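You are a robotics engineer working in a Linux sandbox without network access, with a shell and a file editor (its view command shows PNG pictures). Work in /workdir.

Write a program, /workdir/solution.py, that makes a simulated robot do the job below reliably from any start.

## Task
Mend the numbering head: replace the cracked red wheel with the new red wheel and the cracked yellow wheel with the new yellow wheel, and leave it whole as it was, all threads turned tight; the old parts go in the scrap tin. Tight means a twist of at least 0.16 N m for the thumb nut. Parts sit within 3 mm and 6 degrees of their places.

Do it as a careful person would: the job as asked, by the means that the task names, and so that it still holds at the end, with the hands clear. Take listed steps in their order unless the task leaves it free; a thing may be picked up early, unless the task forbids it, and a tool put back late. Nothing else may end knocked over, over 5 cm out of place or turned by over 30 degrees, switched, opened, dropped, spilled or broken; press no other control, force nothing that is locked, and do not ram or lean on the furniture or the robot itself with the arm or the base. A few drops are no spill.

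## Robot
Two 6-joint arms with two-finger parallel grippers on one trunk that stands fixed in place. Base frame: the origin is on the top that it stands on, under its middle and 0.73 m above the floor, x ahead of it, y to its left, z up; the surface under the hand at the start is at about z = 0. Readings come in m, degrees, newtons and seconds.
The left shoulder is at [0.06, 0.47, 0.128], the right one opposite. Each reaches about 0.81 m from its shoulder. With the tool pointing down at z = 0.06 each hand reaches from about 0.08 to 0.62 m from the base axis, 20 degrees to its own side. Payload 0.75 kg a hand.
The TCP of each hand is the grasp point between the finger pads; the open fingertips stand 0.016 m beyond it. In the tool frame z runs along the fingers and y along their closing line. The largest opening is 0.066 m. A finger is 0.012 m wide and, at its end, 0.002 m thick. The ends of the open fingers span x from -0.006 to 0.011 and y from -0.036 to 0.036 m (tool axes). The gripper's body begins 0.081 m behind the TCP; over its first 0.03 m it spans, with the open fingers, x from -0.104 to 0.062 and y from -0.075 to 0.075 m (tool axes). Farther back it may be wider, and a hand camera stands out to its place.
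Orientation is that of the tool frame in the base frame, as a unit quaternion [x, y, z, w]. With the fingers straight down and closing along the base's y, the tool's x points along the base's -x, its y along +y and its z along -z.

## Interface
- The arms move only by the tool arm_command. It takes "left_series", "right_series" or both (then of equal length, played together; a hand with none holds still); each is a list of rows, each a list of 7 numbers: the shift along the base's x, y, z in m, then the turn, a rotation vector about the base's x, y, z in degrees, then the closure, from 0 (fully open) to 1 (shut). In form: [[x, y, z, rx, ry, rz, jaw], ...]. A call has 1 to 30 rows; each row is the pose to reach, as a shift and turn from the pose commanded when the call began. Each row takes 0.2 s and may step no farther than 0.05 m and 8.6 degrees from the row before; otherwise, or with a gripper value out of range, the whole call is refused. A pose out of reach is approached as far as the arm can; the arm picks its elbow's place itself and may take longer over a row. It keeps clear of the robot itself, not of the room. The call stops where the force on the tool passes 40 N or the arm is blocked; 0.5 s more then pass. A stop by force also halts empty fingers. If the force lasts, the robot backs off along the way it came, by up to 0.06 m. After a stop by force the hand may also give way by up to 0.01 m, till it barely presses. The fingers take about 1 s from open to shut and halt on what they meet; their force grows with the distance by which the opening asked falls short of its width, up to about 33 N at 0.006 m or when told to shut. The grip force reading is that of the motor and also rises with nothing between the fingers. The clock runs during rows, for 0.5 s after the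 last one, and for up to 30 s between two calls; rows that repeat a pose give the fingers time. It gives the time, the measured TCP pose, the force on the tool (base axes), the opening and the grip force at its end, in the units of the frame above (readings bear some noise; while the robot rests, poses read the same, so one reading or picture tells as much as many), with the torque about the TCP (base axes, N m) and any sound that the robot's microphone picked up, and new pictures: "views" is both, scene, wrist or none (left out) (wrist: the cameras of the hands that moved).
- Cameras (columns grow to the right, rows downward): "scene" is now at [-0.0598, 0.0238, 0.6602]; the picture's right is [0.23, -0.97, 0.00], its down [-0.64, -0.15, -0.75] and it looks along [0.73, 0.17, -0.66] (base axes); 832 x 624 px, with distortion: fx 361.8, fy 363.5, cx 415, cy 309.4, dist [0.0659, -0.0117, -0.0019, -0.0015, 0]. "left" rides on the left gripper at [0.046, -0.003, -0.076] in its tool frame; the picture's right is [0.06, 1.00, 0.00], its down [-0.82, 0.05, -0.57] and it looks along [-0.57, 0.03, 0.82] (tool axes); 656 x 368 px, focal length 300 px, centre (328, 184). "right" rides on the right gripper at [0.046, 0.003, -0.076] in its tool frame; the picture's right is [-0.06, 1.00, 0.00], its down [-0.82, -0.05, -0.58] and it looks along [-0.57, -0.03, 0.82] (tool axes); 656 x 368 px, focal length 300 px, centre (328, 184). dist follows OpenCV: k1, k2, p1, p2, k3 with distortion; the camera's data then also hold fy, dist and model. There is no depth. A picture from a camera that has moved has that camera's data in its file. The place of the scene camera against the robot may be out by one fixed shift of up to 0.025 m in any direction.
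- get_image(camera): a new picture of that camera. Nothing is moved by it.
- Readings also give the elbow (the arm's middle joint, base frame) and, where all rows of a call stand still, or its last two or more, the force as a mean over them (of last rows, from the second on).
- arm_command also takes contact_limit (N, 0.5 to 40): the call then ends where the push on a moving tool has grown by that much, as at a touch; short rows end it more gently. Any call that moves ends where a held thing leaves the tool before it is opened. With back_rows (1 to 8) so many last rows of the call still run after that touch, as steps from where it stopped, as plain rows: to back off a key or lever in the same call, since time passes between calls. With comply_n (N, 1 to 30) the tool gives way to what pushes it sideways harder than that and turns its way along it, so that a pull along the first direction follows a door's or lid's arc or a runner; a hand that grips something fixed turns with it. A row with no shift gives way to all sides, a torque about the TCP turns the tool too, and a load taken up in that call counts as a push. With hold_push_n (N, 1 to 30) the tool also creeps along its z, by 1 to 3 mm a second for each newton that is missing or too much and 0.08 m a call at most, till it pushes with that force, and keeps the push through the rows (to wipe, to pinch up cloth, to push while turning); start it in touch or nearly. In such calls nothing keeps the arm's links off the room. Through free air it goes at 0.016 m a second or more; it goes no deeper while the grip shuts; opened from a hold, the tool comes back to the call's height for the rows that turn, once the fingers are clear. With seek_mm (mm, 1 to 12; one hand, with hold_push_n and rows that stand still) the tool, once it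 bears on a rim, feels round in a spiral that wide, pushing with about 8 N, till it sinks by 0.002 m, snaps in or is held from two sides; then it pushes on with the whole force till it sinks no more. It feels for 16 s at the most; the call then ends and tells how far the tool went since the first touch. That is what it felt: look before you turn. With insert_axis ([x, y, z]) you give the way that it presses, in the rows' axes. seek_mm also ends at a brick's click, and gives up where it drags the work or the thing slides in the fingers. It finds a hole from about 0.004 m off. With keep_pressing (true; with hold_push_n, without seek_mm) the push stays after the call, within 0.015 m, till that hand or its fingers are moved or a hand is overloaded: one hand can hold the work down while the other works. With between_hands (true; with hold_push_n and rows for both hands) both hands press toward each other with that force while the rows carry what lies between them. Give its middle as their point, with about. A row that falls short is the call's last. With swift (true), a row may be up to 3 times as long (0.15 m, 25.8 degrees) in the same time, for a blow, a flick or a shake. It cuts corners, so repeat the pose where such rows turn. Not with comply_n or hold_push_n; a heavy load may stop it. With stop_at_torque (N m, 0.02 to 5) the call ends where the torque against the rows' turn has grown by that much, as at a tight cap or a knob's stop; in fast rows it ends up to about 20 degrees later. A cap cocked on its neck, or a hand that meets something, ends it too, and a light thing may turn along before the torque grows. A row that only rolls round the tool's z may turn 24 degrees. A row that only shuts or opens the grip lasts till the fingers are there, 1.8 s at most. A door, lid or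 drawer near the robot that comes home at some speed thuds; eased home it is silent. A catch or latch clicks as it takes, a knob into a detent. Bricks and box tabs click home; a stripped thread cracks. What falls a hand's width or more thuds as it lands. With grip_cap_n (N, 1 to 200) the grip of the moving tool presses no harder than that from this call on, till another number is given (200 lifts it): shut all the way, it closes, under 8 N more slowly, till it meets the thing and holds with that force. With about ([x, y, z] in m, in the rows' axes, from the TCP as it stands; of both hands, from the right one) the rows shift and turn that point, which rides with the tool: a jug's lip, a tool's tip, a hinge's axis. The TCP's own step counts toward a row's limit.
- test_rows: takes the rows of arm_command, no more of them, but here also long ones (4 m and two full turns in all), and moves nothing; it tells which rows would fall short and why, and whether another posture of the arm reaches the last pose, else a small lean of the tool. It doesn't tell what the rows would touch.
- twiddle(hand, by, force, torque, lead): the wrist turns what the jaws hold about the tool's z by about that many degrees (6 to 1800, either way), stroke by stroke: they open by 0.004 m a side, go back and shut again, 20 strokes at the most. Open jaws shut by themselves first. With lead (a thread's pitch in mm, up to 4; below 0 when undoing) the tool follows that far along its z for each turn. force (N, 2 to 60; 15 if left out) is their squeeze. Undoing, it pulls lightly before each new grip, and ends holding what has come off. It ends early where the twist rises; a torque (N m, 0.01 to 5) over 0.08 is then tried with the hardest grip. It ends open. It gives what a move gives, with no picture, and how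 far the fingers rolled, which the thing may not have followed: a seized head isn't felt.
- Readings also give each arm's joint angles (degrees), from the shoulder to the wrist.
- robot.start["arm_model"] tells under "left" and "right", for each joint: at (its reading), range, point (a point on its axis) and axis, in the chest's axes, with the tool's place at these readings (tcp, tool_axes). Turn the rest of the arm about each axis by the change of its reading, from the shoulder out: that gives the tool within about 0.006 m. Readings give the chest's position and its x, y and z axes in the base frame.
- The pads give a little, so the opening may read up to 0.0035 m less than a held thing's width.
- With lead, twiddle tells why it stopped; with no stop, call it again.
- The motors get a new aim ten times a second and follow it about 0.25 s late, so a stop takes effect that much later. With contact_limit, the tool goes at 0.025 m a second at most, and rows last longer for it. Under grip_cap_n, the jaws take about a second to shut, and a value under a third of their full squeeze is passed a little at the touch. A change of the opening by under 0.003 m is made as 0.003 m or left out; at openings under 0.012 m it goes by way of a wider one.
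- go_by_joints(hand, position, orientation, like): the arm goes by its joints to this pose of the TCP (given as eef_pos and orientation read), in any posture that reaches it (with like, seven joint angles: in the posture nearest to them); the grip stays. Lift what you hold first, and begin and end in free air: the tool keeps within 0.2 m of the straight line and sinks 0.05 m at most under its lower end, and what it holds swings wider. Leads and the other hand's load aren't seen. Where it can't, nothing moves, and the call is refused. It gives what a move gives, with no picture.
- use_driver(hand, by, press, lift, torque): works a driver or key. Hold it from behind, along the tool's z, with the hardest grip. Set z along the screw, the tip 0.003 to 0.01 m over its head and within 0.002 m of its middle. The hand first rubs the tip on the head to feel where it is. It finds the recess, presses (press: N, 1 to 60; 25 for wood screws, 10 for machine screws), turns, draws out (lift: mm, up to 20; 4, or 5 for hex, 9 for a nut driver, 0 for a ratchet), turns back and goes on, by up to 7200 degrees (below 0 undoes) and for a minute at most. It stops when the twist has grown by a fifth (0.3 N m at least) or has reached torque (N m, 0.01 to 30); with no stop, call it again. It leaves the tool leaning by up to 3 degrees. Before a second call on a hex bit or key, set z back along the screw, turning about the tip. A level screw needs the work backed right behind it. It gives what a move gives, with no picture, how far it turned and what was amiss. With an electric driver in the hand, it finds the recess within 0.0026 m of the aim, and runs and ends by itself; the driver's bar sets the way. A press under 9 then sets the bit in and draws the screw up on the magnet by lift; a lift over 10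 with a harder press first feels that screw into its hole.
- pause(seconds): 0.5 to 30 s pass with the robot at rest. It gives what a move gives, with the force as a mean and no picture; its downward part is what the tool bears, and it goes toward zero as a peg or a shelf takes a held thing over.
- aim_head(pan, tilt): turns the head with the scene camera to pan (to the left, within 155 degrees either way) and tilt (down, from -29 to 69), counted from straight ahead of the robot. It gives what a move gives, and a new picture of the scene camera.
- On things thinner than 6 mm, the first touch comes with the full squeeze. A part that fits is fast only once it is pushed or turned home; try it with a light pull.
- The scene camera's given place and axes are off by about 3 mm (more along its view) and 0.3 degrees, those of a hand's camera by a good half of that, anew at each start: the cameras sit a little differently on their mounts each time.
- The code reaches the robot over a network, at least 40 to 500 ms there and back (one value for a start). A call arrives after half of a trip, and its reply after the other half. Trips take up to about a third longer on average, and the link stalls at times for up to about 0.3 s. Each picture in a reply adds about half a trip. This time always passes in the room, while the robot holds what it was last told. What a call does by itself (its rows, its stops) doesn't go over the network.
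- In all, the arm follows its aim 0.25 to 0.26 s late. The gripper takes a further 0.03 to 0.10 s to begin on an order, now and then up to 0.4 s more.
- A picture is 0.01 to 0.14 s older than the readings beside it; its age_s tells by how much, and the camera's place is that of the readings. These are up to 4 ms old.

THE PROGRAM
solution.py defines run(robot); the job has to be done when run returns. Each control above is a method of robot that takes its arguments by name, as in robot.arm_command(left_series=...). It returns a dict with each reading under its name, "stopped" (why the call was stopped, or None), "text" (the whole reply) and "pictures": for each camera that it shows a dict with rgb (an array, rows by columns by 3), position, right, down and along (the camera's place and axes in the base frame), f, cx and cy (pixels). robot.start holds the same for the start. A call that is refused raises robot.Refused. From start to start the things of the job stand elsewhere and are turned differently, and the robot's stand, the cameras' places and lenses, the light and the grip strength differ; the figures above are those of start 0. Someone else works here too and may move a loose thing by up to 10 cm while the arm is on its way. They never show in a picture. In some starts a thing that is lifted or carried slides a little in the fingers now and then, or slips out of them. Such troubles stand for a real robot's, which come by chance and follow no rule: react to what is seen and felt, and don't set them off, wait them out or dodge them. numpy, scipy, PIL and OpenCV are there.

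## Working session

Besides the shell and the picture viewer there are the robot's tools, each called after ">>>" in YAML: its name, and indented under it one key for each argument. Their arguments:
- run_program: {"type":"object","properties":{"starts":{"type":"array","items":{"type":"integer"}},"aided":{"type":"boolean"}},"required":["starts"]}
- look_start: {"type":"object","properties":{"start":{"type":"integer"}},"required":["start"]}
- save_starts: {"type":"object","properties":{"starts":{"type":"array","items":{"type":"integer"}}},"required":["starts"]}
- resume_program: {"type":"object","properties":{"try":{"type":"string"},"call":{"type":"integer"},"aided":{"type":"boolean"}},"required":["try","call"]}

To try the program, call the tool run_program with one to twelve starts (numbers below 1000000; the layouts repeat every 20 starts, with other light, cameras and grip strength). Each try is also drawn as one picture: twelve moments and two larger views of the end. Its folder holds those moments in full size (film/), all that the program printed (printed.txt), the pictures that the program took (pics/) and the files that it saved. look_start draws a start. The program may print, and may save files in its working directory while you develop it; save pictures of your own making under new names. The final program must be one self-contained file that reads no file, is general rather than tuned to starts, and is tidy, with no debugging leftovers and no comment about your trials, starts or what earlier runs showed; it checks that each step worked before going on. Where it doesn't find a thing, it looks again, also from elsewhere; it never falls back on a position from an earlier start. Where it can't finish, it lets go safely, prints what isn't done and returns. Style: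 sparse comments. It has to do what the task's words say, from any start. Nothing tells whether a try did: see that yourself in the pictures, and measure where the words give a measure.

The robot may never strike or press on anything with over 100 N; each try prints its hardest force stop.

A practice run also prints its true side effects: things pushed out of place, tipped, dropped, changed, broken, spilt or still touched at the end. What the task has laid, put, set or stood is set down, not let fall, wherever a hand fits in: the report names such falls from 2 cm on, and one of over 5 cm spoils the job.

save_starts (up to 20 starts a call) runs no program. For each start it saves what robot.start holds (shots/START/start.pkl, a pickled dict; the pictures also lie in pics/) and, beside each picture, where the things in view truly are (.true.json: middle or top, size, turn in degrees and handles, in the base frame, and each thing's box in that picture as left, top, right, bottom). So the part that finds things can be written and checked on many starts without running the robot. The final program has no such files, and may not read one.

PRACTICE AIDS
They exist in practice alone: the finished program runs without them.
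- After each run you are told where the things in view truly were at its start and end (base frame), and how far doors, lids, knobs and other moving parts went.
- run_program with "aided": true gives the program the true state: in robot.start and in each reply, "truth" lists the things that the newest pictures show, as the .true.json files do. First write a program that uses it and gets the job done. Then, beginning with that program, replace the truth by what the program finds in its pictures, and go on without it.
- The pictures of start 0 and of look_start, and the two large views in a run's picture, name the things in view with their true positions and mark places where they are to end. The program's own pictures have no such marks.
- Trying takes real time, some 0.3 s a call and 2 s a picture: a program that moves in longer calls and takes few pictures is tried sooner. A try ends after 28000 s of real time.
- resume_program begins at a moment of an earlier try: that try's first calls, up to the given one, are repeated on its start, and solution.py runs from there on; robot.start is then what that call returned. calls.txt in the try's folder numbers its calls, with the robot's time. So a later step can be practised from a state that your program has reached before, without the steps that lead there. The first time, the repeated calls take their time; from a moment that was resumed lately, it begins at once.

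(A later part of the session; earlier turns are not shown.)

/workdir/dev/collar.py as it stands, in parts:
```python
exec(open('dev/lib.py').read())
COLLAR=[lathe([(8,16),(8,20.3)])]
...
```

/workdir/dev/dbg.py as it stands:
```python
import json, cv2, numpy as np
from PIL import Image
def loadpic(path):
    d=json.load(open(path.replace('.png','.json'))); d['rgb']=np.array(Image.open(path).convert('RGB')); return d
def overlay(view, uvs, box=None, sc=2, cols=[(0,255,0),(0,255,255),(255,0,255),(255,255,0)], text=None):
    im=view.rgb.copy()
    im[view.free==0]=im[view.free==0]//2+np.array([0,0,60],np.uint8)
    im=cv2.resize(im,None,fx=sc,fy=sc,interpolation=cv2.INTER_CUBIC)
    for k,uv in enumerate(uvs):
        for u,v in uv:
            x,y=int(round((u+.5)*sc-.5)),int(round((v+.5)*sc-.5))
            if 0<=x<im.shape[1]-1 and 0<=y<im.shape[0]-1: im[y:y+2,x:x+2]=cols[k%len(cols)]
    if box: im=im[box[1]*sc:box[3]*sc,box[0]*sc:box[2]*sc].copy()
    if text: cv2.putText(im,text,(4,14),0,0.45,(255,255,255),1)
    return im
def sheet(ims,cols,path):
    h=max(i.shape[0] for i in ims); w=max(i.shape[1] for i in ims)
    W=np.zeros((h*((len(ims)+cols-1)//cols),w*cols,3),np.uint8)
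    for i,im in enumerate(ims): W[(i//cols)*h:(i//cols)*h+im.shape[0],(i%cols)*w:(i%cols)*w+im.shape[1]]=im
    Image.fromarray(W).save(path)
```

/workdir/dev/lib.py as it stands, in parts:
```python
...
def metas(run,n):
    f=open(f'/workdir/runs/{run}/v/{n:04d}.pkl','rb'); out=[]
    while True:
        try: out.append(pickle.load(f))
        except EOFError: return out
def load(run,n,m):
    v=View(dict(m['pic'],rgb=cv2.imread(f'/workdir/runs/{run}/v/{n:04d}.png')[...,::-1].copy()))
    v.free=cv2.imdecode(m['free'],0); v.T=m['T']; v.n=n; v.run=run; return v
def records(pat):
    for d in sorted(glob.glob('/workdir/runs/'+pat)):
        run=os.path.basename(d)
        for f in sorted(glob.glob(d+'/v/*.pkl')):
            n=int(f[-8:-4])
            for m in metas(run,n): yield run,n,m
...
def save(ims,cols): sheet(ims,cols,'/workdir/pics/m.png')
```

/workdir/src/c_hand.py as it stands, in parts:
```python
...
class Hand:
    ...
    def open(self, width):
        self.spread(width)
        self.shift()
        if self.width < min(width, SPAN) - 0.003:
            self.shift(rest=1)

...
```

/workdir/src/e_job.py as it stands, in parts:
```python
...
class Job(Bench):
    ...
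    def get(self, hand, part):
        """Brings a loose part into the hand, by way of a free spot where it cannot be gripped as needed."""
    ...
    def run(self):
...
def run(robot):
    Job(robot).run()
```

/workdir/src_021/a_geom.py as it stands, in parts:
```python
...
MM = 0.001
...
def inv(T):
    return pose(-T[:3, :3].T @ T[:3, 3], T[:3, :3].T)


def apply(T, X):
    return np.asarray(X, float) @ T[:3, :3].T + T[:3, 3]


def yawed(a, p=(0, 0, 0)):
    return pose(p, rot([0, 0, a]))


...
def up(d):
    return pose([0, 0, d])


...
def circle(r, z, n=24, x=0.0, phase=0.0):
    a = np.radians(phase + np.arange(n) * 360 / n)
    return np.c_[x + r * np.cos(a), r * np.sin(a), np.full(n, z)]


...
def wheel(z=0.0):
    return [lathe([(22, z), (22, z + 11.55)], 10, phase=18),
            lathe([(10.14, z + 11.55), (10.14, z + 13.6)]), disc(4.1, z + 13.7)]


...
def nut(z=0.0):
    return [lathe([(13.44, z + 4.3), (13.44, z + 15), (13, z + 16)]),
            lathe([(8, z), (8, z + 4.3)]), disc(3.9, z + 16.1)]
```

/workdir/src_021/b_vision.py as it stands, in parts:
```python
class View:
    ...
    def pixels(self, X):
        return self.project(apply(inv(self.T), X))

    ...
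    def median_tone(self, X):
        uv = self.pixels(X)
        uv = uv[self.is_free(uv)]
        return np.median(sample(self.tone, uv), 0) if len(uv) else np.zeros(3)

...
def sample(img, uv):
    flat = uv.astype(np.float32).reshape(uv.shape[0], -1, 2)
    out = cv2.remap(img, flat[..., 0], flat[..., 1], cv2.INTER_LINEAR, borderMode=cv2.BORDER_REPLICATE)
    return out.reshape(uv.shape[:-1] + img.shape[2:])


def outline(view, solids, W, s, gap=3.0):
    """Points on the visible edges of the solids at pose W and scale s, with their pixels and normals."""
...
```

```bash
cd /workdir && cat > dev/nutmap.py <<'E'
exec(open('dev/lib.py').read())
ims=[]
for a in sys.argv[1:]:
    if not a.isdigit(): run=a; continue
    n=int(a); m=[m for m in metas(run,n) if 'nut' in m.get('name','')][0]; v=load(run,n,m)
    x,y=np.mgrid[-17:17:0.17,-17:17:0.17]
    e=(inv(m['W'])@v.T)[:3,3]; F=m['W']@yawed(np.degrees(np.arctan2(e[1],e[0])))
    im=sample(v.rgb,v.pixels(apply(F,np.dstack([x,y,0*x+16])*MM*m['s'])))
    im=(255*(im/255)**0.7).astype(np.uint8); cv2.putText(im,f'{run[9:]} {n}',(2,12),0,0.4,(255,255,255)); ims.append(im)
save(ims,7)
E
python dev/nutmap.py 028_start46 332 334 338 346 356 359 361 021_start40 446 448 020_start7 155 020_start26 422 021_start43 473 028_start46 224 241
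```

```text
(no output)
```

View /workdir/pics/m.png

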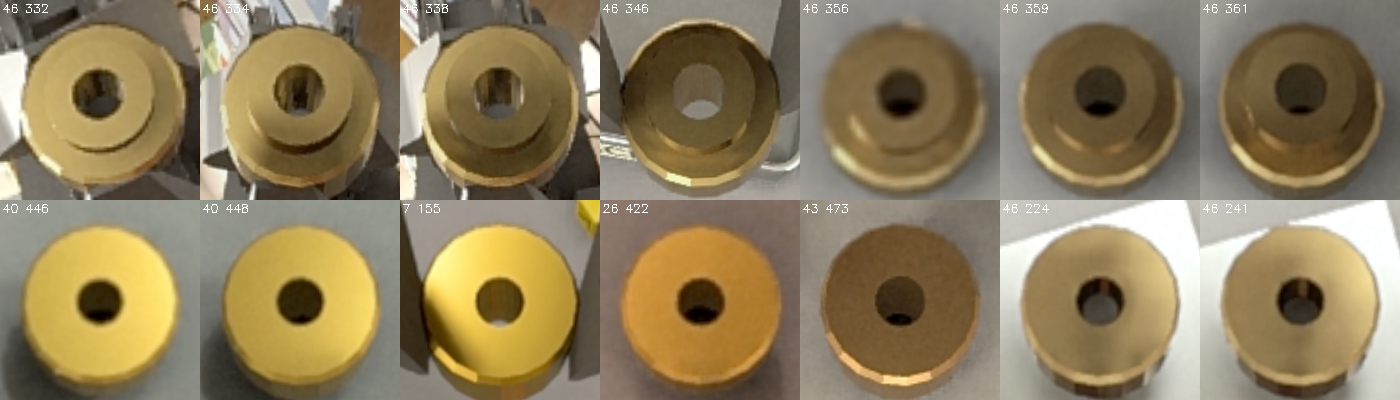

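```bash
cd /workdir && cat > dev/collar.py <<'E'
exec(open('dev/lib.py').read())
def agree(v,solids,W,s):
    X,uv,n=outline(v,solids,W,s,1.0)
    return float(np.mean((sample(v.grain,uv)*np.c_[n[:,0]**2-n[:,1]**2,2*n[:,0]*n[:,1]]).sum(1)))
N=nut(); WH=wheel()
def hub(v,W,s):
    a,b=(v.median_tone(apply(W,c*MM*s)) for c in (circle(7.3,13.6),circle(16,11.5)))
    return float(np.hypot(*(a-b)[1:]))
R=[];Q=[]
for run,n,m in list(records('02[01]_start*'))+list(records(sys.argv[1])):
    name=m.get('name','')
    if not('nut' in name or 'wheel' in name) or 'white' in name or m['q']<0.5 or 0.03<m['W'][2,3]<0.125: continue
    d=float(np.linalg.norm(m['T'][:3,3]-m['W'][:3,3]))
    t=[x['tilt'] for x in (m['truth'] or []) if x['name']==name.replace('held ','')]
    if 'nut' in name:
        if d>0.19: continue
        v=load(run,n,m); W=m['W']; s=m['s']
        a=[round(agree(v,N[2:],W@up(z*MM),s),2) for z in (0,3.6)]
        R.append((run,n,round(d,3),t,*a,round(a[1]-a[0],2)))
    else:
        Q.append((run,n,name,round(d,3),t,round(hub(load(run,n,m),m['W'],m['s']),2)))
A=np.array([r[4:] for r in R if r[0]<'022']); print(len(A)); print(np.percentile(A,[0,50,95,99,100],axis=0).T)
for r in R:
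    if r[0]>'022': print(r)
print(len(Q))
for r in sorted([r for r in Q if not(r[4] and r[4][0]>60)],key=lambda r:r[-1])[:8]: print(r)
print([r[-1] for r in Q if r[4] and r[4][0]>120])
E
python dev/collar.py '028_*'
```

```text
122
[[ 0.23  0.71  0.89  0.9   0.9 ]
 [-0.16  0.1   0.57  0.84  0.85]
 [-0.86 -0.51 -0.19 -0.04  0.01]]
('028_start46', 332, 0.169, [93], 0.53, 0.76, 0.23)
('028_start46', 334, 0.134, [93], 0.37, 0.66, 0.29)
('028_start46', 336, 0.128, [93], 0.34, 0.36, 0.02)
('028_start46', 338, 0.128, [93], 0.27, 0.46, 0.19)
('028_start46', 346, 0.116, [177], 0.43, 0.38, -0.05)
('028_start46', 359, 0.153, [180], 0.55, 0.78, 0.23)
('028_start46', 361, 0.131, [180], 0.35, 0.73, 0.38)
837
('020_start7', 242, 'held blue wheel', 0.109, [2], 0.27)
('020_start15', 213, 'held blue wheel', 0.109, [4], 0.32)
('020_start19', 340, 'held blue wheel', 0.108, [2], 0.32)
('020_start19', 344, 'held blue wheel', 0.108, [0], 0.32)
('021_start46', 332, 'held blue wheel', 0.11, [], 0.33)
('021_start46', 336, 'held blue wheel', 0.109, [], 0.34)
('021_start46', 237, 'held blue wheel', 0.11, [], 0.37)
('020_start10', 282, 'held blue wheel', 0.107, [4], 0.41)
[0.01, 0.02, 0.01, 0.04, 0.01, 0.01, 0.01, 0.01, 0.02, 0.03, 0.01, 0.02, 0.02, 0.02, 0.0, 0.01, 0.01, 0.01, 0.01]
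```

```bash
cd /workdir && wc -l src/*.py && cat src/a_geom.py src/b_vision.py
```

```text
  148 src/a_geom.py
  155 src/b_vision.py
  199 src/c_hand.py
  261 src/d_bench.py
  714 src/e_job.py
   64 src/z_log.py
 1541 total
"""Mends the numbering head: strips it, scraps the cracked wheels and builds it up with the new ones."""
import math
from collections import Counter
from functools import cached_property

import cv2
import numpy as np
from scipy.optimize import least_squares
from scipy.spatial import ConvexHull
from scipy.spatial.transform import Rotation

MM = 0.001
DOWN = np.diag([-1.0, 1.0, -1.0])


class Trouble(Exception):
    """A step did not work out; the job puts things straight and tries it again."""


# Poses are 4 x 4 matrices, angles are in degrees.

def rot(v):
    return Rotation.from_rotvec(v, degrees=True).as_matrix()


def rotvec(R):
    return Rotation.from_matrix(R[:3, :3]).as_rotvec(degrees=True)


def pose(p=(0, 0, 0), R=None):
    T = np.eye(4)
    T[:3, 3] = p
    if R is not None:
        T[:3, :3] = R[:3, :3]
    return T


def inv(T):
    return pose(-T[:3, :3].T @ T[:3, 3], T[:3, :3].T)


def apply(T, X):
    return np.asarray(X, float) @ T[:3, :3].T + T[:3, 3]


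def yawed(a, p=(0, 0, 0)):
    return pose(p, rot([0, 0, a]))


def down(yaw, p=(0, 0, 0)):
    return yawed(yaw, p) @ pose(R=DOWN)


def up(d):
    return pose([0, 0, d])


def wrap(a, period=360):
    return (a + period / 2) % period - period / 2


def heading(T):
    return math.degrees(math.atan2(T[1, 0] - T[0, 1], T[0, 0] + T[1, 1]))


def lean(T):
    return math.degrees(math.acos(min(1.0, abs(T[2, 2]))))


def levelled(T, pivot=(0, 0, 0)):
    return yawed(heading(T), apply(T, pivot)) @ pose(-np.asarray(pivot))


def apart(A, B):
    return float(np.linalg.norm(A[:2, 3] - B[:2, 3]))


def circle(r, z, n=24, x=0.0, phase=0.0):
    a = np.radians(phase + np.arange(n) * 360 / n)
    return np.c_[x + r * np.cos(a), r * np.sin(a), np.full(n, z)]


class Solid:
    """A convex body, given by its corners in mm."""

    def __init__(self, points):
        self.points = P = np.asarray(points, float) * MM
        hull = ConvexHull(P)
        self.planes = np.unique(hull.equations.round(9), axis=0)
        rows = []
        for i, tri in enumerate(hull.simplices):
            for k, j in enumerate(hull.neighbors[i]):
                n1, n2 = hull.equations[i, :3], hull.equations[j, :3]
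                if j > i and n1 @ n2 < 0.9999:
                    a, b = np.delete(tri, k)
                    rows.append([P[a], P[b], n1, n2])
        self.a, self.b, self.n1, self.n2 = np.array(rows).transpose(1, 0, 2)
        self.sharp = (self.n1 * self.n2).sum(1) < math.cos(math.radians(50))

    def edges(self, eye):
        f1 = (self.n1 * (eye - self.a)).sum(1) > 0
        f2 = (self.n2 * (eye - self.a)).sum(1) > 0
        seen = (f1 != f2) | (f1 & self.sharp)
        return self.a[seen], self.b[seen]

    def hides(self, X, eye):
        n, d = self.planes[:, :3], self.planes[:, 3] + 0.05 * MM
        u, v = X @ n.T + d, (eye - X) @ n.T
        t = -u / np.where(np.abs(v) < 1e-12, 1e-12, v)
        return np.where(v < 0, t, 0).max(1).clip(0) < np.where(v >= 0, t, 1).min(1)


def lathe(profile, n=24, x=0.0, phase=0.0):
    return Solid(np.vstack([circle(r, z, n, x, phase) for r, z in profile]))


def disc(r, z, x=0.0):
    return Solid(np.vstack([circle(r, z, 20, x), [[x, 0, z - 0.05]]]))


def box(x0, x1, y, z0, z1, r=0.0):
    bevel = r * np.array([(1, 0, 0), (0, 1, 0), (0, 0, 1), (.71, .71, 0), (.71, 0, .71), (0, .71, .71)])
    corner = np.array([x1 - x0, 2 * y, z1 - z0]) / 2 - r + bevel
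    points = np.vstack([corner * [i, j, k] for i in (-1, 1) for j in (-1, 1) for k in (-1, 1)])
    return Solid(np.unique(points, axis=0) + [(x0 + x1) / 2, 0, (z0 + z1) / 2])


# The head's design in mm, z along the shaft and x toward the guide pin. Its scale is measured.

PITCH = 14.0
SHAFT_TOP = 107.1
FRAME = [box(-58.9, 58.9, 42.3, 0, 20, 2), box(-23.6, 40.1, 23, 20, 30),
         lathe([(3.06, 30), (3.06, 97.9), (1.75, 100.2)], 12, x=31.1),
         lathe([(4, 30), (4, 105), (3, SHAFT_TOP)], 12)]


def wheel(z=0.0):
    return [lathe([(22, z), (22, z + 11.55)], 10, phase=18),
            lathe([(10.14, z + 11.55), (10.14, z + 13.6)]), disc(4.1, z + 13.7)]


def plate(z=0.0):
    return [box(-23.6, 40.1, 23, z, z + 10), disc(4.5, z + 10.1), disc(3.6, z + 10.1, 31.1)]


def nut(z=0.0):
    return [lathe([(13.44, z + 4.3), (13.44, z + 15), (13, z + 16)]),
            lathe([(8, z), (8, z + 4.3)]), disc(3.9, z + 16.1)]


class View:
    """A picture with its camera. Its tone holds log brightness, redness and yellowness."""

    def __init__(self, pic):
        self.rgb, self.f, self.c = pic['rgb'], pic['f'], np.array([pic['cx'], pic['cy']])
        if pic.get('dist') is not None:
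            lens, plain = (np.array([[self.f, 0, self.c[0]], [0, fy, self.c[1]], [0, 0, 1]])
                           for fy in (pic['fy'], self.f))
            self.rgb = cv2.undistort(self.rgb, lens, np.array(pic['dist']), None, plain)
        axes = np.c_[pic['right'], pic['down'], pic['along']]
        self.T = pose(pic['position'], Rotation.from_matrix(axes).as_matrix())
        r, g, b = cv2.split(np.log(cv2.GaussianBlur(self.rgb.astype(np.float32), (0, 0), 0.7) + 20))
        self.tone = cv2.merge([(r + g + b) / 3, 1.5 * (r - g), (r + g) / 2 - b])
        self.free = np.ones(self.rgb.shape[:2], np.uint8)

    def project(self, Xc):
        return self.f * Xc[..., :2] / np.maximum(Xc[..., 2:], 1e-3) + self.c

    def pixels(self, X):
        return self.project(apply(inv(self.T), X))

    def is_free(self, uv):
        h, w = self.free.shape
        u, v = np.moveaxis(np.round(uv).astype(int), -1, 0)
        inside = (u > 2) & (u < w - 3) & (v > 2) & (v < h - 3)
        return inside & (self.free[v.clip(0, h - 1), u.clip(0, w - 1)] > 0)

    def cover(self, polygon):
        mask = cv2.fillPoly(np.zeros_like(self.free), [np.round(polygon).astype(np.int32)], 1)
        self.free = self.free & (1 - cv2.dilate(mask, np.ones((9, 9), np.uint8)))

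    def median_tone(self, X):
        uv = self.pixels(X)
        uv = uv[self.is_free(uv)]
        return np.median(sample(self.tone, uv), 0) if len(uv) else np.zeros(3)

    @cached_property
    def grain(self):
        """Each pixel's edge direction, as a vector at twice its angle, about 1 long on a clear edge."""
        gx, gy = (cv2.Sobel(self.tone, cv2.CV_32F, *order) / 8 for order in ((1, 0), (0, 1)))
        xx, yy, xy = (gx * gx).sum(2), (gy * gy).sum(2), (gx * gy).sum(2)
        return cv2.GaussianBlur(np.dstack([xx - yy, 2 * xy]) / (xx + yy + 0.03 ** 2)[..., None], (0, 0), 1.0)


def sample(img, uv):
    flat = uv.astype(np.float32).reshape(uv.shape[0], -1, 2)
    out = cv2.remap(img, flat[..., 0], flat[..., 1], cv2.INTER_LINEAR, borderMode=cv2.BORDER_REPLICATE)
    return out.reshape(uv.shape[:-1] + img.shape[2:])


def outline(view, solids, W, s, gap=3.0):
    """Points on the visible edges of the solids at pose W and scale s, with their pixels and normals."""
    T = inv(view.T) @ W
    eye = inv(T)[:3, 3] / s
    a, b = (np.vstack(ends) for ends in zip(*(solid.edges(eye) for solid in solids)))
    length = np.linalg.norm(view.project(apply(T, a * s)) - view.project(apply(T, b * s)), axis=1).clip(0, 600)
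    run = np.cumsum(length)
    marks = np.arange(gap / 2, run[-1], gap)
    e = np.searchsorted(run, marks)
    D = (b - a)[e]
    X = b[e] - D * ((run[e] - marks) / length[e])[:, None]
    seen = ~np.any([solid.hides(X, eye) for solid in solids], 0)
    X, D = X[seen] * s, D[seen]
    uv = view.project(apply(T, X))
    t = view.project(apply(T, X + 1e-3 * D)) - uv
    t /= np.linalg.norm(t, axis=1, keepdims=True) + 1e-12
    return X, uv, np.c_[-t[:, 1], t[:, 0]]


def edge_peaks(view, uv, n, reach):
    d = np.arange(-reach - 1, reach + 1.1, 0.5)
    line = uv[:, None] + d[:, None] * n[:, None]
    side = 1.5 * np.c_[n[:, 1], -n[:, 0]][:, None]
    p = sum(sample(view.tone, line + k * side) for k in (-1, 0, 1)) / 3
    g = np.linalg.norm(p[:, 2:] - p[:, :-2], axis=2)
    lo, mid, hi = g[:, :-2], g[:, 1:-1], g[:, 2:]
    peak = (mid >= lo) & (mid > hi)
    at = d[2:-2] + 0.25 * (lo - hi) / np.minimum(lo - 2 * mid + hi, -1e-6) * peak
    return at, peak * mid ** 2 / (mid ** 2 + 0.05 ** 2)


def fit(view, solids, W, s, sd=(0.01, 3.0), reaches=(6, 3), pivot=(0, 0, 0)):
    """Draws the solids onto the picture's edges. sd: how far the pivot may shift and the body turn.

    Returns the pose and the share of the outline that lies on an edge."""
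    T = T0 = inv(view.T) @ W @ pose(pivot)
    prior = np.diag(1 / np.r_[np.broadcast_to(sd[0], 3), np.radians(np.broadcast_to(sd[1], 3))] ** 2)
    for reach in reaches:
        X, uv, n = outline(view, solids, W, s)
        free = view.is_free(uv)
        if free.sum() < 20:
            return W, 0.0
        X, uv, n = X[free] - pivot, uv[free], n[free]
        at, strength = edge_peaks(view, uv, n, reach)
        for sigma in np.geomspace(reach / 2, max(reach / 5, 0.7), 6):
            Xc = apply(T, X)
            off = at - ((view.project(Xc) - uv) * n).sum(1)[:, None]
            w = strength * np.exp(-0.5 * (off / sigma) ** 2)
            w /= w.sum(1, keepdims=True) + 0.15
            g = np.c_[n, -(n * Xc[:, :2]).sum(1) / Xc[:, 2]] * (view.f / Xc[:, 2:]) @ T[:3, :3]
            J = np.c_[g, np.cross(X, g)]
            D = inv(T0) @ T
            k = 0.15 / sigma ** 2
            step = np.linalg.solve(k * (J.T * w.sum(1)) @ J + prior,
                                   k * J.T @ (w * off).sum(1) - prior @ np.r_[D[:3, 3], np.radians(rotvec(D))])
            T = T @ pose(step[:3], rot(np.degrees(step[3:])))
        W = view.T @ T @ inv(pose(pivot))
    return W, float(w.sum(1).mean())


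def quality(result):
    return result[1]


def search(view, solids, W, s, radius, turns=(0,), paint=None, handicap=None, count=1):
    """Slides the solids about W in its plane; returns the best places as (score, pose).

    paint: a picture that is 1 where the colour is right, and the points that should show that colour.
    handicap: gives what is taken off the score at each place."""
    step = 1.5 * abs((inv(view.T) @ W)[2, 3]) / view.f
    step = max(step, radius / 250)
    half = math.ceil(radius / step)
    K = np.array([[view.f, 0, view.c[0]], [0, view.f, view.c[1]], [0, 0, 1]]) @ inv(view.T)[:3]

    def sweep(img, point):
        H = K @ np.c_[[step, 0, 0, 0], [0, step, 0, 0], np.r_[point - [half * step, half * step, 0], 1]]
        return cv2.warpPerspective(img, H, (2 * half + 1,) * 2, flags=cv2.INTER_LINEAR | cv2.WARP_INVERSE_MAP)

    grain = np.dstack([view.grain * view.free[..., None], view.free]).astype(np.float32)
    maps = []
    for turn in turns:
        X, _, n = outline(view, solids, W @ yawed(turn), s)
        some = np.unique(np.linspace(0, len(X) - 1, 90).astype(int)) if len(X) else []
        total, seen = np.zeros((2, 2 * half + 1, 2 * half + 1), np.float32)
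        for point, (c, d) in zip(apply(W @ yawed(turn), X[some]), n[some]):
            g = sweep(grain, point)
            total += g[..., 0] * np.float32(c * c - d * d) + g[..., 1] * np.float32(2 * c * d)
            seen += g[..., 2]
        score = total / np.maximum(seen, 0.5 * len(some) + 1)
        if paint is not None:
            score *= np.mean([sweep(paint[0], point) for point in apply(W @ yawed(turn), paint[1])], 0)
        maps.append(score)
    score, turn = np.max(maps, 0), np.argmax(maps, 0)
    y, x = np.mgrid[-half:half + 1, -half:half + 1] * step
    shifts = np.dstack([x, y, 0 * x])
    if handicap is not None:
        score -= handicap(W[:3, 3] + shifts)
    found = []
    for _ in range(count):
        j, i = np.unravel_index(score.argmax(), score.shape)
        found.append((float(score[j, i]), pose(shifts[j, i]) @ W @ yawed(turns[turn[j, i]])))
        cv2.circle(score, (int(i), int(j)), math.ceil(0.02 / step), -1, -1)
    return found
```

```bash
cd /workdir && cat src/c_hand.py src/d_bench.py
```

```text
FINGER = np.array([[12.8, 13.1, -8.7], [8.0, 0.55, 17.1], [-2.2, 0.3, 16.0], [-17.6, 4.5, -28.7]]) * MM
TIP = 0.016
SPAN = 0.066


def gripper(opening):
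    """Points on the outside of the fingers, the body and the camera, in the tool's frame."""
    fingers = [[i * x, j * (opening / MM / 2 + y), z] for i in (-1, 0, 1) for j in (-1, 1)
               for x, y, z in ((8, 2, 16), (11, 7, 5), (15, 13, -9), (22, 25, -40), (28, 36, -65))]
    body = [[x, y, -81] for x in np.linspace(-104, 40, 10) for y in np.linspace(-75, 75, 11) if x > -45 or abs(y) < 50]
    rest = [[62, y, -62] for y in (-12, 0, 12)] + [[x, y, -111] for x in (-40, 0, 40) for y in (-105, 105)]
    return np.array(fingers + body + rest) * MM


class Hand:
    """One arm. read is the pose it reports, aim the one it was last sent, T the reading less its known tilt.

    hold is the pose of the held part in the tool's frame, taken that pose when it was gripped."""

    def __init__(self, robot, side):
        self.robot, self.side = robot, side
        model = robot.start['arm_model'][side]
        shoulder, elbow, wrist = np.array(model['point'])[[1, 3, 5]]
        self.shoulder = shoulder + robot.start['chest position']
        self.arm = np.linalg.norm(elbow - shoulder) + np.linalg.norm(wrist - elbow) - 0.010
        self.length = np.linalg.norm(model['tcp'] - wrist)
        self.note(robot.start)
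        self.aim = self.read.copy()
        self.jaw = 0.0
        self.skew = np.eye(3)
        self.mount = inv(self.read) @ View(robot.start['pictures'][side]).T
        self.parked = self.calibrated = self.anchored = False
        self.part = self.hold = self.taken = None
        self.full, self.balks = 0.0, 0

    def note(self, reply):
        mine = {key[len(self.side) + 1:]: value for key, value in reply.items() if key.startswith(self.side)}
        self.read = pose(mine['eef_pos'], Rotation.from_quat(mine['orientation']).as_matrix())
        self.width, self.joints = mine['gripper_width'], list(mine['joint angles'])
        self.force = np.array(mine.get('mean force', mine['contact_force']))
        self.torque = np.array(mine['wrist_torque'])
        return reply

    def bearing(self, T):
        return math.degrees(math.atan2(T[1, 3] - self.shoulder[1], T[0, 3] - self.shoulder[0]))

    def twist(self, T):
        """The wrist's roll at a pose."""
        return wrap(heading(T[:3, :3] @ DOWN) - self.bearing(T))

    def lack(self, T):
        """How far a pose lies out of reach."""
        return np.linalg.norm(T[:3, 3] - self.length * T[:3, 2] - self.shoulder) - self.arm

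    def within_reach(self, T):
        """The pose, leaned outward as little as the arm's reach allows."""
        nod = rot(rot([0, 0, self.bearing(T)]) @ [0, -0.5, 0])
        for _ in range(70):
            if self.lack(T) > 0:
                T = pose(T[:3, 3], nod @ T[:3, :3])
        return T

    @property
    def error(self):
        Z = rot([0, 0, self.bearing(self.read)])
        return Z @ self.skew @ Z.T

    @property
    def T(self):
        return pose(self.read[:3, 3], self.error @ self.read[:3, :3])

    def level(self, upright, trust=1.0):
        """Learns the tilt of the readings from the seen axis of something that stands upright."""
        Z = rot([0, 0, self.bearing(self.read)])
        self.skew = Z.T @ rot(trust * np.degrees(np.cross(upright, [0, 0, 1]))) @ self.error @ Z

    def off(self, goal):
        goal = self.within_reach(pose(goal[:3, 3], self.error.T @ goal[:3, :3]))
        return goal[:3, 3] - self.read[:3, 3], rotvec(goal[:3, :3] @ self.read[:3, :3].T)

    def shift(self, d=(0, 0, 0), w=(0, 0, 0), step=0.03, turn=8.0, rest=0, **options):
        """Moves the aim; returns why the move was stopped, if it was."""
        d, w = np.array(d, float), np.array(w, float)
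        n = math.ceil(max(np.linalg.norm(d) / step, np.linalg.norm(w) / turn, 1e-6))
        if n + rest > 30:
            return (self.shift(d / 2, w / 2, step, turn, **options)
                    or self.shift(d / 2, w / 2, step, turn, rest, **options))
        return self.play([np.r_[d, w] * k / n for k in [*range(1, n + 1), *[n] * rest]], **options)

    def play(self, path, **options):
        rows = [[*map(float, row), self.jaw] for row in path]
        reply = self.note(self.robot.arm_command(**{self.side + '_series': rows}, **options))
        stop, d, w = reply['stopped'], rows[-1][:3], rows[-1][3:6]
        self.anchored &= not any('out of reach' in key for key in reply)
        self.aim = pose(self.aim[:3, 3] + d, rot(w) @ self.aim[:3, :3])
        if stop:
            self.aim = pose(self.read[:3, 3], self.read if 'measured one' in stop else self.aim)
        log('       aim-read', (self.aim - self.read)[:3, 3] / MM, rotvec(self.aim[:3, :3] @ self.read[:3, :3].T))
        if self.part and (self.width < self.full - 0.008 or 'left the tool' in (stop or '')):
            raise Trouble(f'the {self.part.name} slipped from the fingers')
        if stop and ('passed its limit' in stop or 'blocked' in stop):
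            raise Trouble(f'the {self.side} hand ran into something')
        return stop

    def anchor(self):
        """Sends the arm to about where it reads, so that its aim is known and it can roll on the spot."""
        aim = self.within_reach(up(0.008) @ self.read)
        self.note(self.robot.go_by_joints(hand=self.side, position=aim[:3, 3].tolist(), like=self.joints,
                                          orientation=Rotation.from_matrix(aim[:3, :3]).as_quat().tolist()))
        self.aim, self.anchored = aim, True

    def roll(self, by, turn=23.0, **options):
        return self.shift(w=-by * self.aim[:3, 2], turn=turn, **options)

    def wobble(self, by):
        tilts = (1, 0), (0, 0), (-1, 0), (0, 1), (0, 0), (0, -1), (0, 0)
        self.play([[0, 0, 0, by * x, by * y, 0] for x, y in tilts for _ in range(3 if x or y else 1)])

    def rise(self, z):
        for _ in range(4):
            if self.read[2, 3] < z - 0.008:
                self.shift(*self.off(up(z + 0.008 - self.read[2, 3]) @ self.T))

    def spread(self, width):
        """Sets the opening for the moves that follow."""
        self.jaw = float(np.clip(1 - width / SPAN, 0, 1))

    def open(self, width):
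        self.spread(width)
        self.shift()
        if self.width < min(width, SPAN) - 0.003:
            self.shift(rest=1)

    def shut(self, force):
        self.jaw = 1.0
        self.shift(rest=1, grip_cap_n=force)

    def go(self, goal, step=0.04):
        by = self.twist(goal) - self.twist(self.T) + self.bearing(goal) - self.bearing(self.T)
        spare = 8 * max(apart(goal, self.T) / step, 4)
        if abs(by) > spare:
            self.roll(np.clip(by, -165 - self.twist(self.T), 165 - self.twist(self.T)))
        return self.shift(*self.off(goal), step=step)

    def settle(self, goal, tol=0.0012, ztol=0.002, wtol=1.5, tries=5):
        """Corrects the aim by the readings until the hand is at the goal. Rising is jerky, so too low is better."""
        stuck = 0
        for _ in range(tries):
            d, w = self.off(goal)
            level = -ztol < d[2] < 2.2 * ztol
            if level and np.hypot(*d[:2]) < tol and np.linalg.norm(w) < wtol:
                break
            z = self.read[2, 3]
            dz = min(d[2], 0) if level else 0.95 * d[2] + 0.002 * stuck * np.sign(d[2])
            self.shift([*0.85 * d[:2], dz], 0.85 * w, step=0.025)
            if self.force[2] > 10:
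                raise Trouble(f'something is in the way of the {self.side} hand')
            stuck = not level and (self.read[2, 3] - z) / d[2] < 0.2

    def fingers(self, view, mount):
        return [view.project(apply(inv(mount), (FINGER + [0, self.width / 2, 0]) * [1, sign, 1])) for sign in (-1, 1)]

    def look(self):
        view = View(self.robot.get_image(camera=self.side)['pictures'][self.side])
        view.T = self.T @ self.mount
        for (c, a, b, d), x in zip(self.fingers(view, self.mount), (-50, 700)):
            view.cover([(x, c[1] - 5), c, a, b, d, b + 4 * (d - b), (x, 900)])
        return view

    def calibrate(self):
        """Finds the camera's true place on the hand from the outline of the fingers."""
        view = self.look()

        def marks(x):
            out = []
            for line in self.fingers(view, pose(x) @ self.mount):
                for a, b in zip(line, line[1:]):
                    t = (b - a) / np.linalg.norm(b - a)
                    out.append(np.c_[a + np.outer(np.linspace(0.1, 0.85, 20), b - a), [[-t[1], t[0]]] * 20])
            return np.vstack(out)

        def refined(shift):
            def miss(x):
                return ((marks(x) - m)[:, :2] * m[:, 2:]).sum(1) - at[best]

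            for reach in (12, 6, 3, 2):
                m = marks(shift)
                at, strength = edge_peaks(view, m[:, :2], m[:, 2:], reach)
                best = np.arange(len(m)), (strength * np.exp(-0.5 * (at / reach) ** 2)).argmax(1)
                shift = least_squares(lambda x: miss(x) * strength[best], shift,
                                      loss='cauchy', f_scale=reach / 4, x_scale=MM).x
            return shift, np.mean(strength[best] * np.exp(-miss(shift) ** 2))

        shift, q = max((refined(np.array([x, 0, z]) * MM) for x in (-3, 0, 3) for z in (-6, -2, 2, 6)), key=quality)
        log('mount', self.side, shift / MM, q)
        self.mount = pose(shift) @ self.mount
        self.calibrated = q > 0.72


# Hue, its spread and the least saturation, all against the baize.
RED, YELLOW, BLUE, BRASS = (25, 35, 0.6), (92, 44, 0.4), (-128, 40, 0.3), (80, 48, 0.3)
LEANS = 15


class Part:
    """A part of the head; lengths are design mm."""

    def __init__(self, name, shape, seat, colour=None, cracked=False):
        self.name, self.shape, self.seat, self.colour, self.cracked = name, shape, seat, colour, cracked
        self.solids = shape()
        self.over = up(max(solid.points[:, 2].max() for solid in self.solids)) @ pose(R=DOWN)
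        # Width between the pads, the fingertips' height and place, points on the top face, grips, symmetry.
        self.width, self.tips, self.x, self.face, self.grips, self.period = {
            wheel: (41.85, 3.5, 0, circle(16, 11.5, 14), range(-162, 180, 36), 36),
            plate: (46, 2.5, 6, circle(14, 10, 10), (180, 0), 360),
            nut: (26.9, 5.5, 0, circle(8.5, 16, 10), range(-150, 181, 30), 1)}[shape]
        self.level, self.turn = seat, 0.0
        self.at = None
        self.oriented, self.scrapped = True, False

    @property
    def seated(self):
        return self.shape is nut or abs(self.level - self.seat) < PITCH / 2 and abs(self.turn) < 3.8

    def grip(self, yaw, s):
        return down(yaw, [self.x * MM * s, 0, self.tips * MM + TIP])

    def opening(self, s):
        return self.width * MM * s + (0.013 if self.shape is nut else 0.018)


def tin(length, width):
    """The four walls of the tin."""
    section = ((0, 21), (1.2, 21), (5, 3.5), (1.5, 0))
    ends = [[[i * (length / 2 - a), j * (width / 2 - 9), z] for a, z in section for j in (-1, 1)] for i in (-1, 1)]
    sides = [[[i * (length / 2 - 9), j * (width / 2 - a), z] for a, z in section for i in (-1, 1)] for j in (-1, 1)]
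    return [Solid(points) for points in ends + sides]


def flattened(W):
    """A wheel that leans on something is taken as if it lay flat, a little lower."""
    return up(-0.003 * (lean(W) > LEANS)) @ levelled(W, [0, 0, 0.006])


def glyph(digit):
    img = cv2.putText(np.zeros((120, 120), np.uint8), str(digit), (20, 100), cv2.FONT_HERSHEY_SIMPLEX, 3.5, 255, 10)
    if digit == 1:
        cv2.line(img, (38, 100), (80, 100), 255, 10)
    x, y, w, h = cv2.boundingRect(img)
    img = cv2.resize(img[y:y + h, x:x + w], (26, 37), interpolation=cv2.INTER_AREA)
    return cv2.GaussianBlur(np.pad(img, 4).astype(np.float32), (0, 0), 1.5)


def read_digits(view, W, s):
    """The wheel's pose with its 9 toward x, how well the digits match, and the lead over the next reading."""
    u, z = np.mgrid[7.2:-7.3:-0.25, 0:11.6:0.25]
    glyphs = [[ink * glyph(digit) for digit in range(10)] for ink in (1, -1)]
    score, total = np.zeros((2, 10)), 1e-6
    for face in range(10):
        F = W @ yawed(36 * (face + 1))
        X = apply(F, np.dstack([0 * u + 20.9, u, z]) * MM * s)
        eye, uv = view.T[:3, 3] - X.mean((0, 1)), view.pixels(X)
        weight = F[:3, 0] @ eye / np.linalg.norm(eye) - 0.15
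        if weight > 0 and view.is_free(uv).all():
            patch = sample(view.rgb, uv)[..., :2].mean(2).astype(np.float32)
            match = [[cv2.matchTemplate(patch, g, cv2.TM_CCOEFF_NORMED).max() for g in row] for row in glyphs]
            score += weight * np.roll(match, -face, 1)
            total += weight
    score = score.max(0) / total
    second, best = np.sort(score)[-2:]
    return W @ yawed(-36 * score.argmax()), best, best - second


def face_map(view, W, s):
    """A grid on a wheel's top face, as complex numbers, and its pixels."""
    x, y = np.mgrid[-25:25:0.25, -25:25:0.25]
    return x + 1j * y, view.pixels(apply(W, np.dstack([x, y, 0 * x + 11.55]) * MM * s))


def is_cracked(view, W, s):
    grid, uv = face_map(view, W, s)
    red = sample(view.rgb, uv)[..., 0].copy()
    face = (np.abs(np.abs(grid) - 15.8) < 3) & view.is_free(uv)
    lines = (red < 0.85 * cv2.medianBlur(red, 17) - 3) & face
    log('  crack', lines.sum() / (face.sum() + 1))
    return lines.sum() > 0.015 * face.sum()


def squared(view, W, s):
    """A wheel's pose, turned so that its ten sides run along the edges in the picture."""
    grid, uv = face_map(view, W, s)
    gx, gy = np.gradient(cv2.GaussianBlur(sample(view.tone, uv), (0, 0), 2), axis=(0, 1))
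    g = ((gx + 1j * gy) ** 2).sum(2)
    radial = np.real(g * np.conj(grid) ** 2) > 0.6 * np.abs(g * grid ** 2)
    g = g[(np.abs(np.abs(grid) - 21.2) < 1.6) & radial & view.is_free(uv)]
    return W @ yawed(np.angle((np.sqrt(np.abs(g)) * np.exp(5j * np.angle(g))).sum(), deg=True) / 10)


class Bench:
    """What lies where, and how to tell it in a picture."""

    def __init__(self):
        self.s = 0.96
        self.white = Part('white wheel', wheel, 30)
        self.old_red = Part('cracked red wheel', wheel, 30 + PITCH, RED, cracked=True)
        self.blue = Part('blue wheel', wheel, 30 + 2 * PITCH, BLUE)
        self.old_yellow = Part('cracked yellow wheel', wheel, 30 + 3 * PITCH, YELLOW, cracked=True)
        self.plate = Part('end plate', plate, 85.3)
        self.nut = Part('thumb nut', nut, 95.3, BRASS)
        self.red = Part('red wheel', wheel, self.old_red.seat, RED)
        self.yellow = Part('yellow wheel', wheel, self.old_yellow.seat, YELLOW)
        self.red.oriented = self.yellow.oriented = False
        self.stack = [self.white, self.old_red, self.blue, self.old_yellow, self.plate, self.nut]
        self.parts = self.stack + [self.red, self.yellow]
        self.board = self.half = self.head = self.tin = None
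        self.tin_size = np.array([128, 86])

    def on_shaft(self, level, turn=0.0):
        return self.head @ yawed(turn, [0, 0, level * MM * self.s])

    def on_board(self, xy, yaw=0.0):
        return yawed(yaw, [xy[0], xy[1], self.head[2, 3]])

    def head_solids(self, count=None):
        return FRAME + [solid for part in self.stack[:count] for solid in part.shape(part.seat if part.seated else part.level)]

    def place(self, part):
        return self.on_shaft(part.level, part.turn) if part in self.stack else flattened(part.at)

    def board_points(self, margin, step):
        x, y = (np.arange(margin - half, half - margin, step) for half in self.half)
        return apply(self.board, [[a, b, 0] for a in x for b in y])

    def beyond(self, points):
        """How far points lie outside the board."""
        return (np.abs(apply(inv(self.board), points)[..., :2]) - self.half).max(-1)

    def blank(self, view, solids, W):
        """Takes solids out of what is searched in a picture."""
        uv = view.pixels(apply(W, np.vstack([solid.points for solid in solids]) * self.s))
        view.cover(cv2.convexHull(uv.clip(-9000, 9000).astype(np.float32))[:, 0])

    def in_tin(self, W):
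        return bool((np.abs((inv(self.tin) @ W)[:2, 3]) < self.tin_size * MM / 2 - 0.008).all())

    def clearance(self, points, without=None):
        """The least distance of each set of points from the things on the board and from the room around it."""
        things = [(self.head, self.s, FRAME), (self.tin, 1, tin(*self.tin_size))]
        things += [(self.on_shaft(part.level) if part in self.stack else part.at, self.s, part.solids[:1])
                   for part in self.parts if part is not without]
        gap = 0.13 - np.minimum(self.beyond(points), self.beyond(points + [0.07, 0, 0]))
        for W, s, solids in things:
            if W is not None:
                local = apply(inv(W), points)
                for solid in solids:
                    out = np.maximum(solid.points.min(0) * s - local, local - solid.points.max(0) * s)
                    gap = np.minimum(gap, np.linalg.norm(out.clip(0), axis=-1) + out.max(-1).clip(max=0))
        return gap.min(-1)

    def paint(self, view, part):
        """A picture that is 1 where the view has the part's colour. Brass may glare white."""
        _, red, yellow = cv2.split((view.tone - view.median_tone(self.board_points(0.02, 0.015))).astype(np.float32))
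        if part.colour is None:
            return (4 - 10 * np.hypot(red, yellow)).clip(0, 1)
        hue, spread, least = part.colour
        off = np.abs(wrap(np.degrees(np.arctan2(yellow, red)) - hue))
        match = ((spread - off) / 10).clip(0, 1) * (2 * np.hypot(red, yellow) / least - 1).clip(0, 1)
        return np.maximum(match, (part.colour is BRASS) & (view.rgb[..., :2].min(2) > 215))

    def find_board(self, view):
        x, y = np.mgrid[0.08:0.62:0.002, -0.7:0.7:0.002]
        tone = cv2.GaussianBlur(sample(view.tone, view.pixels(np.dstack([x, y, 0 * x + 0.006]))), (0, 0), 1)
        warm, near = tone[..., 1] + tone[..., 2], (abs(x - 0.33) < 0.15) & (abs(y) < 0.55)
        off = tone - np.median(tone[near & (warm < np.percentile(warm[near], 40))], 0)
        grey = (np.hypot(off[..., 1], off[..., 2]) < 0.11) & (abs(off[..., 0]) < 0.6)
        grey = cv2.morphologyEx(grey.astype(np.uint8), cv2.MORPH_OPEN, np.ones((9, 9), np.uint8))
        count, label, stats, _ = cv2.connectedComponentsWithStats(grey)
        if count < 2 or stats[1:, 4].max() < 12000:
            return False
        baize = label == 1 + stats[1:, 4].argmax()
        middle, size, yaw = cv2.minAreaRect(np.c_[x[baize], y[baize]].astype(np.float32) * 1000)
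        self.board = yawed(yaw + 90 * (size[0] < size[1]), [middle[0] * MM, middle[1] * MM, 0.006])
        self.half = np.sort(size)[::-1] * MM / 2 + 0.008
        return True

    def places(self, view, part, near, radius):
        """Likely places of a loose part in a picture, the likeliest first."""
        others = [other.at for other in self.parts if other is not part and other.at is not None]
        for other in self.stack:
            self.blank(view, other.solids, self.on_shaft(other.level))
        found = search(view, part.solids, levelled(near), self.s, radius, range(0, part.period, 12),
                       (self.paint(view, part), part.face * MM * self.s),
                       lambda points: np.interp(self.beyond(points), (0.015, 0.05, 0.13, 0.15), (0, 0.3, 0.3, 1)), count=4)
        log('  places', part.name, [(round(a, 2), show(W)[:2]) for a, W in found])
        return [W for score, W in found if score > 0.15 and all(apart(W, other) > 0.025 for other in others)]

    def coloured(self, view, part, W):
        uv = view.pixels(apply(W, part.face * MM * self.s))
        free = view.is_free(uv)
        return (sample(self.paint(view, part), uv) * free).sum() > 0.5 * free.sum()

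    def refine(self, view, part, starts, tilt=2.0):
        """The best fit of a loose part from several first guesses."""
        pivot = [0, 0, 0.01]
        W, _ = max((fit(view, part.solids, start, self.s, (0.015, (tilt, tilt, 10)), (8, 4, 2), pivot)
                    for start in starts), key=quality)
        return self.polish(view, part, W, 0.01, tilt / 2, pivot)

    def polish(self, view, part, W, shift, tilt, pivot=(0, 0, 0)):
        W, turn = (squared(view, W, self.s), 0.05) if part.shape is wheel else (W, 10)
        return fit(view, part.solids, W, self.s, (shift, (tilt, tilt, turn)), (3, 2, 2), pivot)

    def recognise(self, view, part, near, radius):
        """The pose of a loose part in a hand's picture, or None."""
        for guess in self.places(view, part, near, radius):
            W, q = self.refine(view, part, [guess @ yawed(a) for a in (-12, -6, 0, 6, 12, 18)])
            if part.shape is wheel:
                tipped = [guess @ up(0.006) @ pose(R=rot(rot([0, 0, a]) @ [28, 0, 0])) @ yawed(b, [0, 0, -0.006])
                          for a in range(0, 360, 45) for b in (0, 12, 24)]
                leaning, better = self.refine(view, part, tipped, tilt=10)
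                if better > q + 0.08 and lean(leaning) > LEANS:
                    W, q = leaning, better
            trace(view, part.name, part.solids, W, self.s, q, near=near)
            if q > 0.58 and self.coloured(view, part, W) and -0.03 < W[2, 3] - self.head[2, 3] < 0.05:
                return W
        return None

    def see_on_shaft(self, view, part, levels):
        """Measures how high and how turned a part sits on the shaft; False if it is not there."""
        play = 0.0007, 0.0007, 0.004
        W, _ = max((fit(view, part.solids, self.on_shaft(level, part.turn + turn), self.s, (play, (0.5, 0.5, 8)), (8, 4, 2))
                    for level in levels for turn in (-10, 0, 10)), key=quality)
        W, q = self.polish(view, part, W, play, 0.5)
        trace(view, part.name, part.solids, W, self.s, q)
        if q < 0.48 or apart(W, self.head) > 0.004 or not (part is self.nut or self.coloured(view, part, W)):
            return False
        part.level = (W[2, 3] - self.head[2, 3]) / MM / self.s
        part.turn = wrap(heading(W) - heading(self.head), part.period)
        log('  on shaft', part.name, part.level, part.turn, apart(W, self.head) / MM)
        return True

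    def find_tin(self, view):
        """Finds the tin anywhere on the board, and its size."""
        def barred(points):
            return (self.beyond(points) > -0.02) | (np.linalg.norm(points - self.head[:3, 3], axis=-1) < 0.1)

        self.blank(view, self.head_solids(), self.head)
        middle = self.on_board(self.board[:2, 3], heading(self.board))
        found = search(view, tin(*self.tin_size), middle, 1, 0.35, range(0, 180, 10), handicap=barred, count=5)
        log('  places tin', [(round(a, 2), show(W)[:2]) for a, W in found])
        fits = [(*fit(view, tin(length, width), start, 1, ((0.01, 0.01, 0.001), (0.5, 0.5, 4)), (3, 2)), score, length, width)
                for score, start in found for length in (120, 128, 136) for width in (80, 86, 92)]
        W, q, score, *size = max(fits, key=lambda entry: entry[1] + entry[2])
        trace(view, 'tin', tin(*size), W, 1, q)
        if q + score < 1.08:
            return False
        self.tin, self.tin_size = levelled(W), np.array(size)
        return True
```

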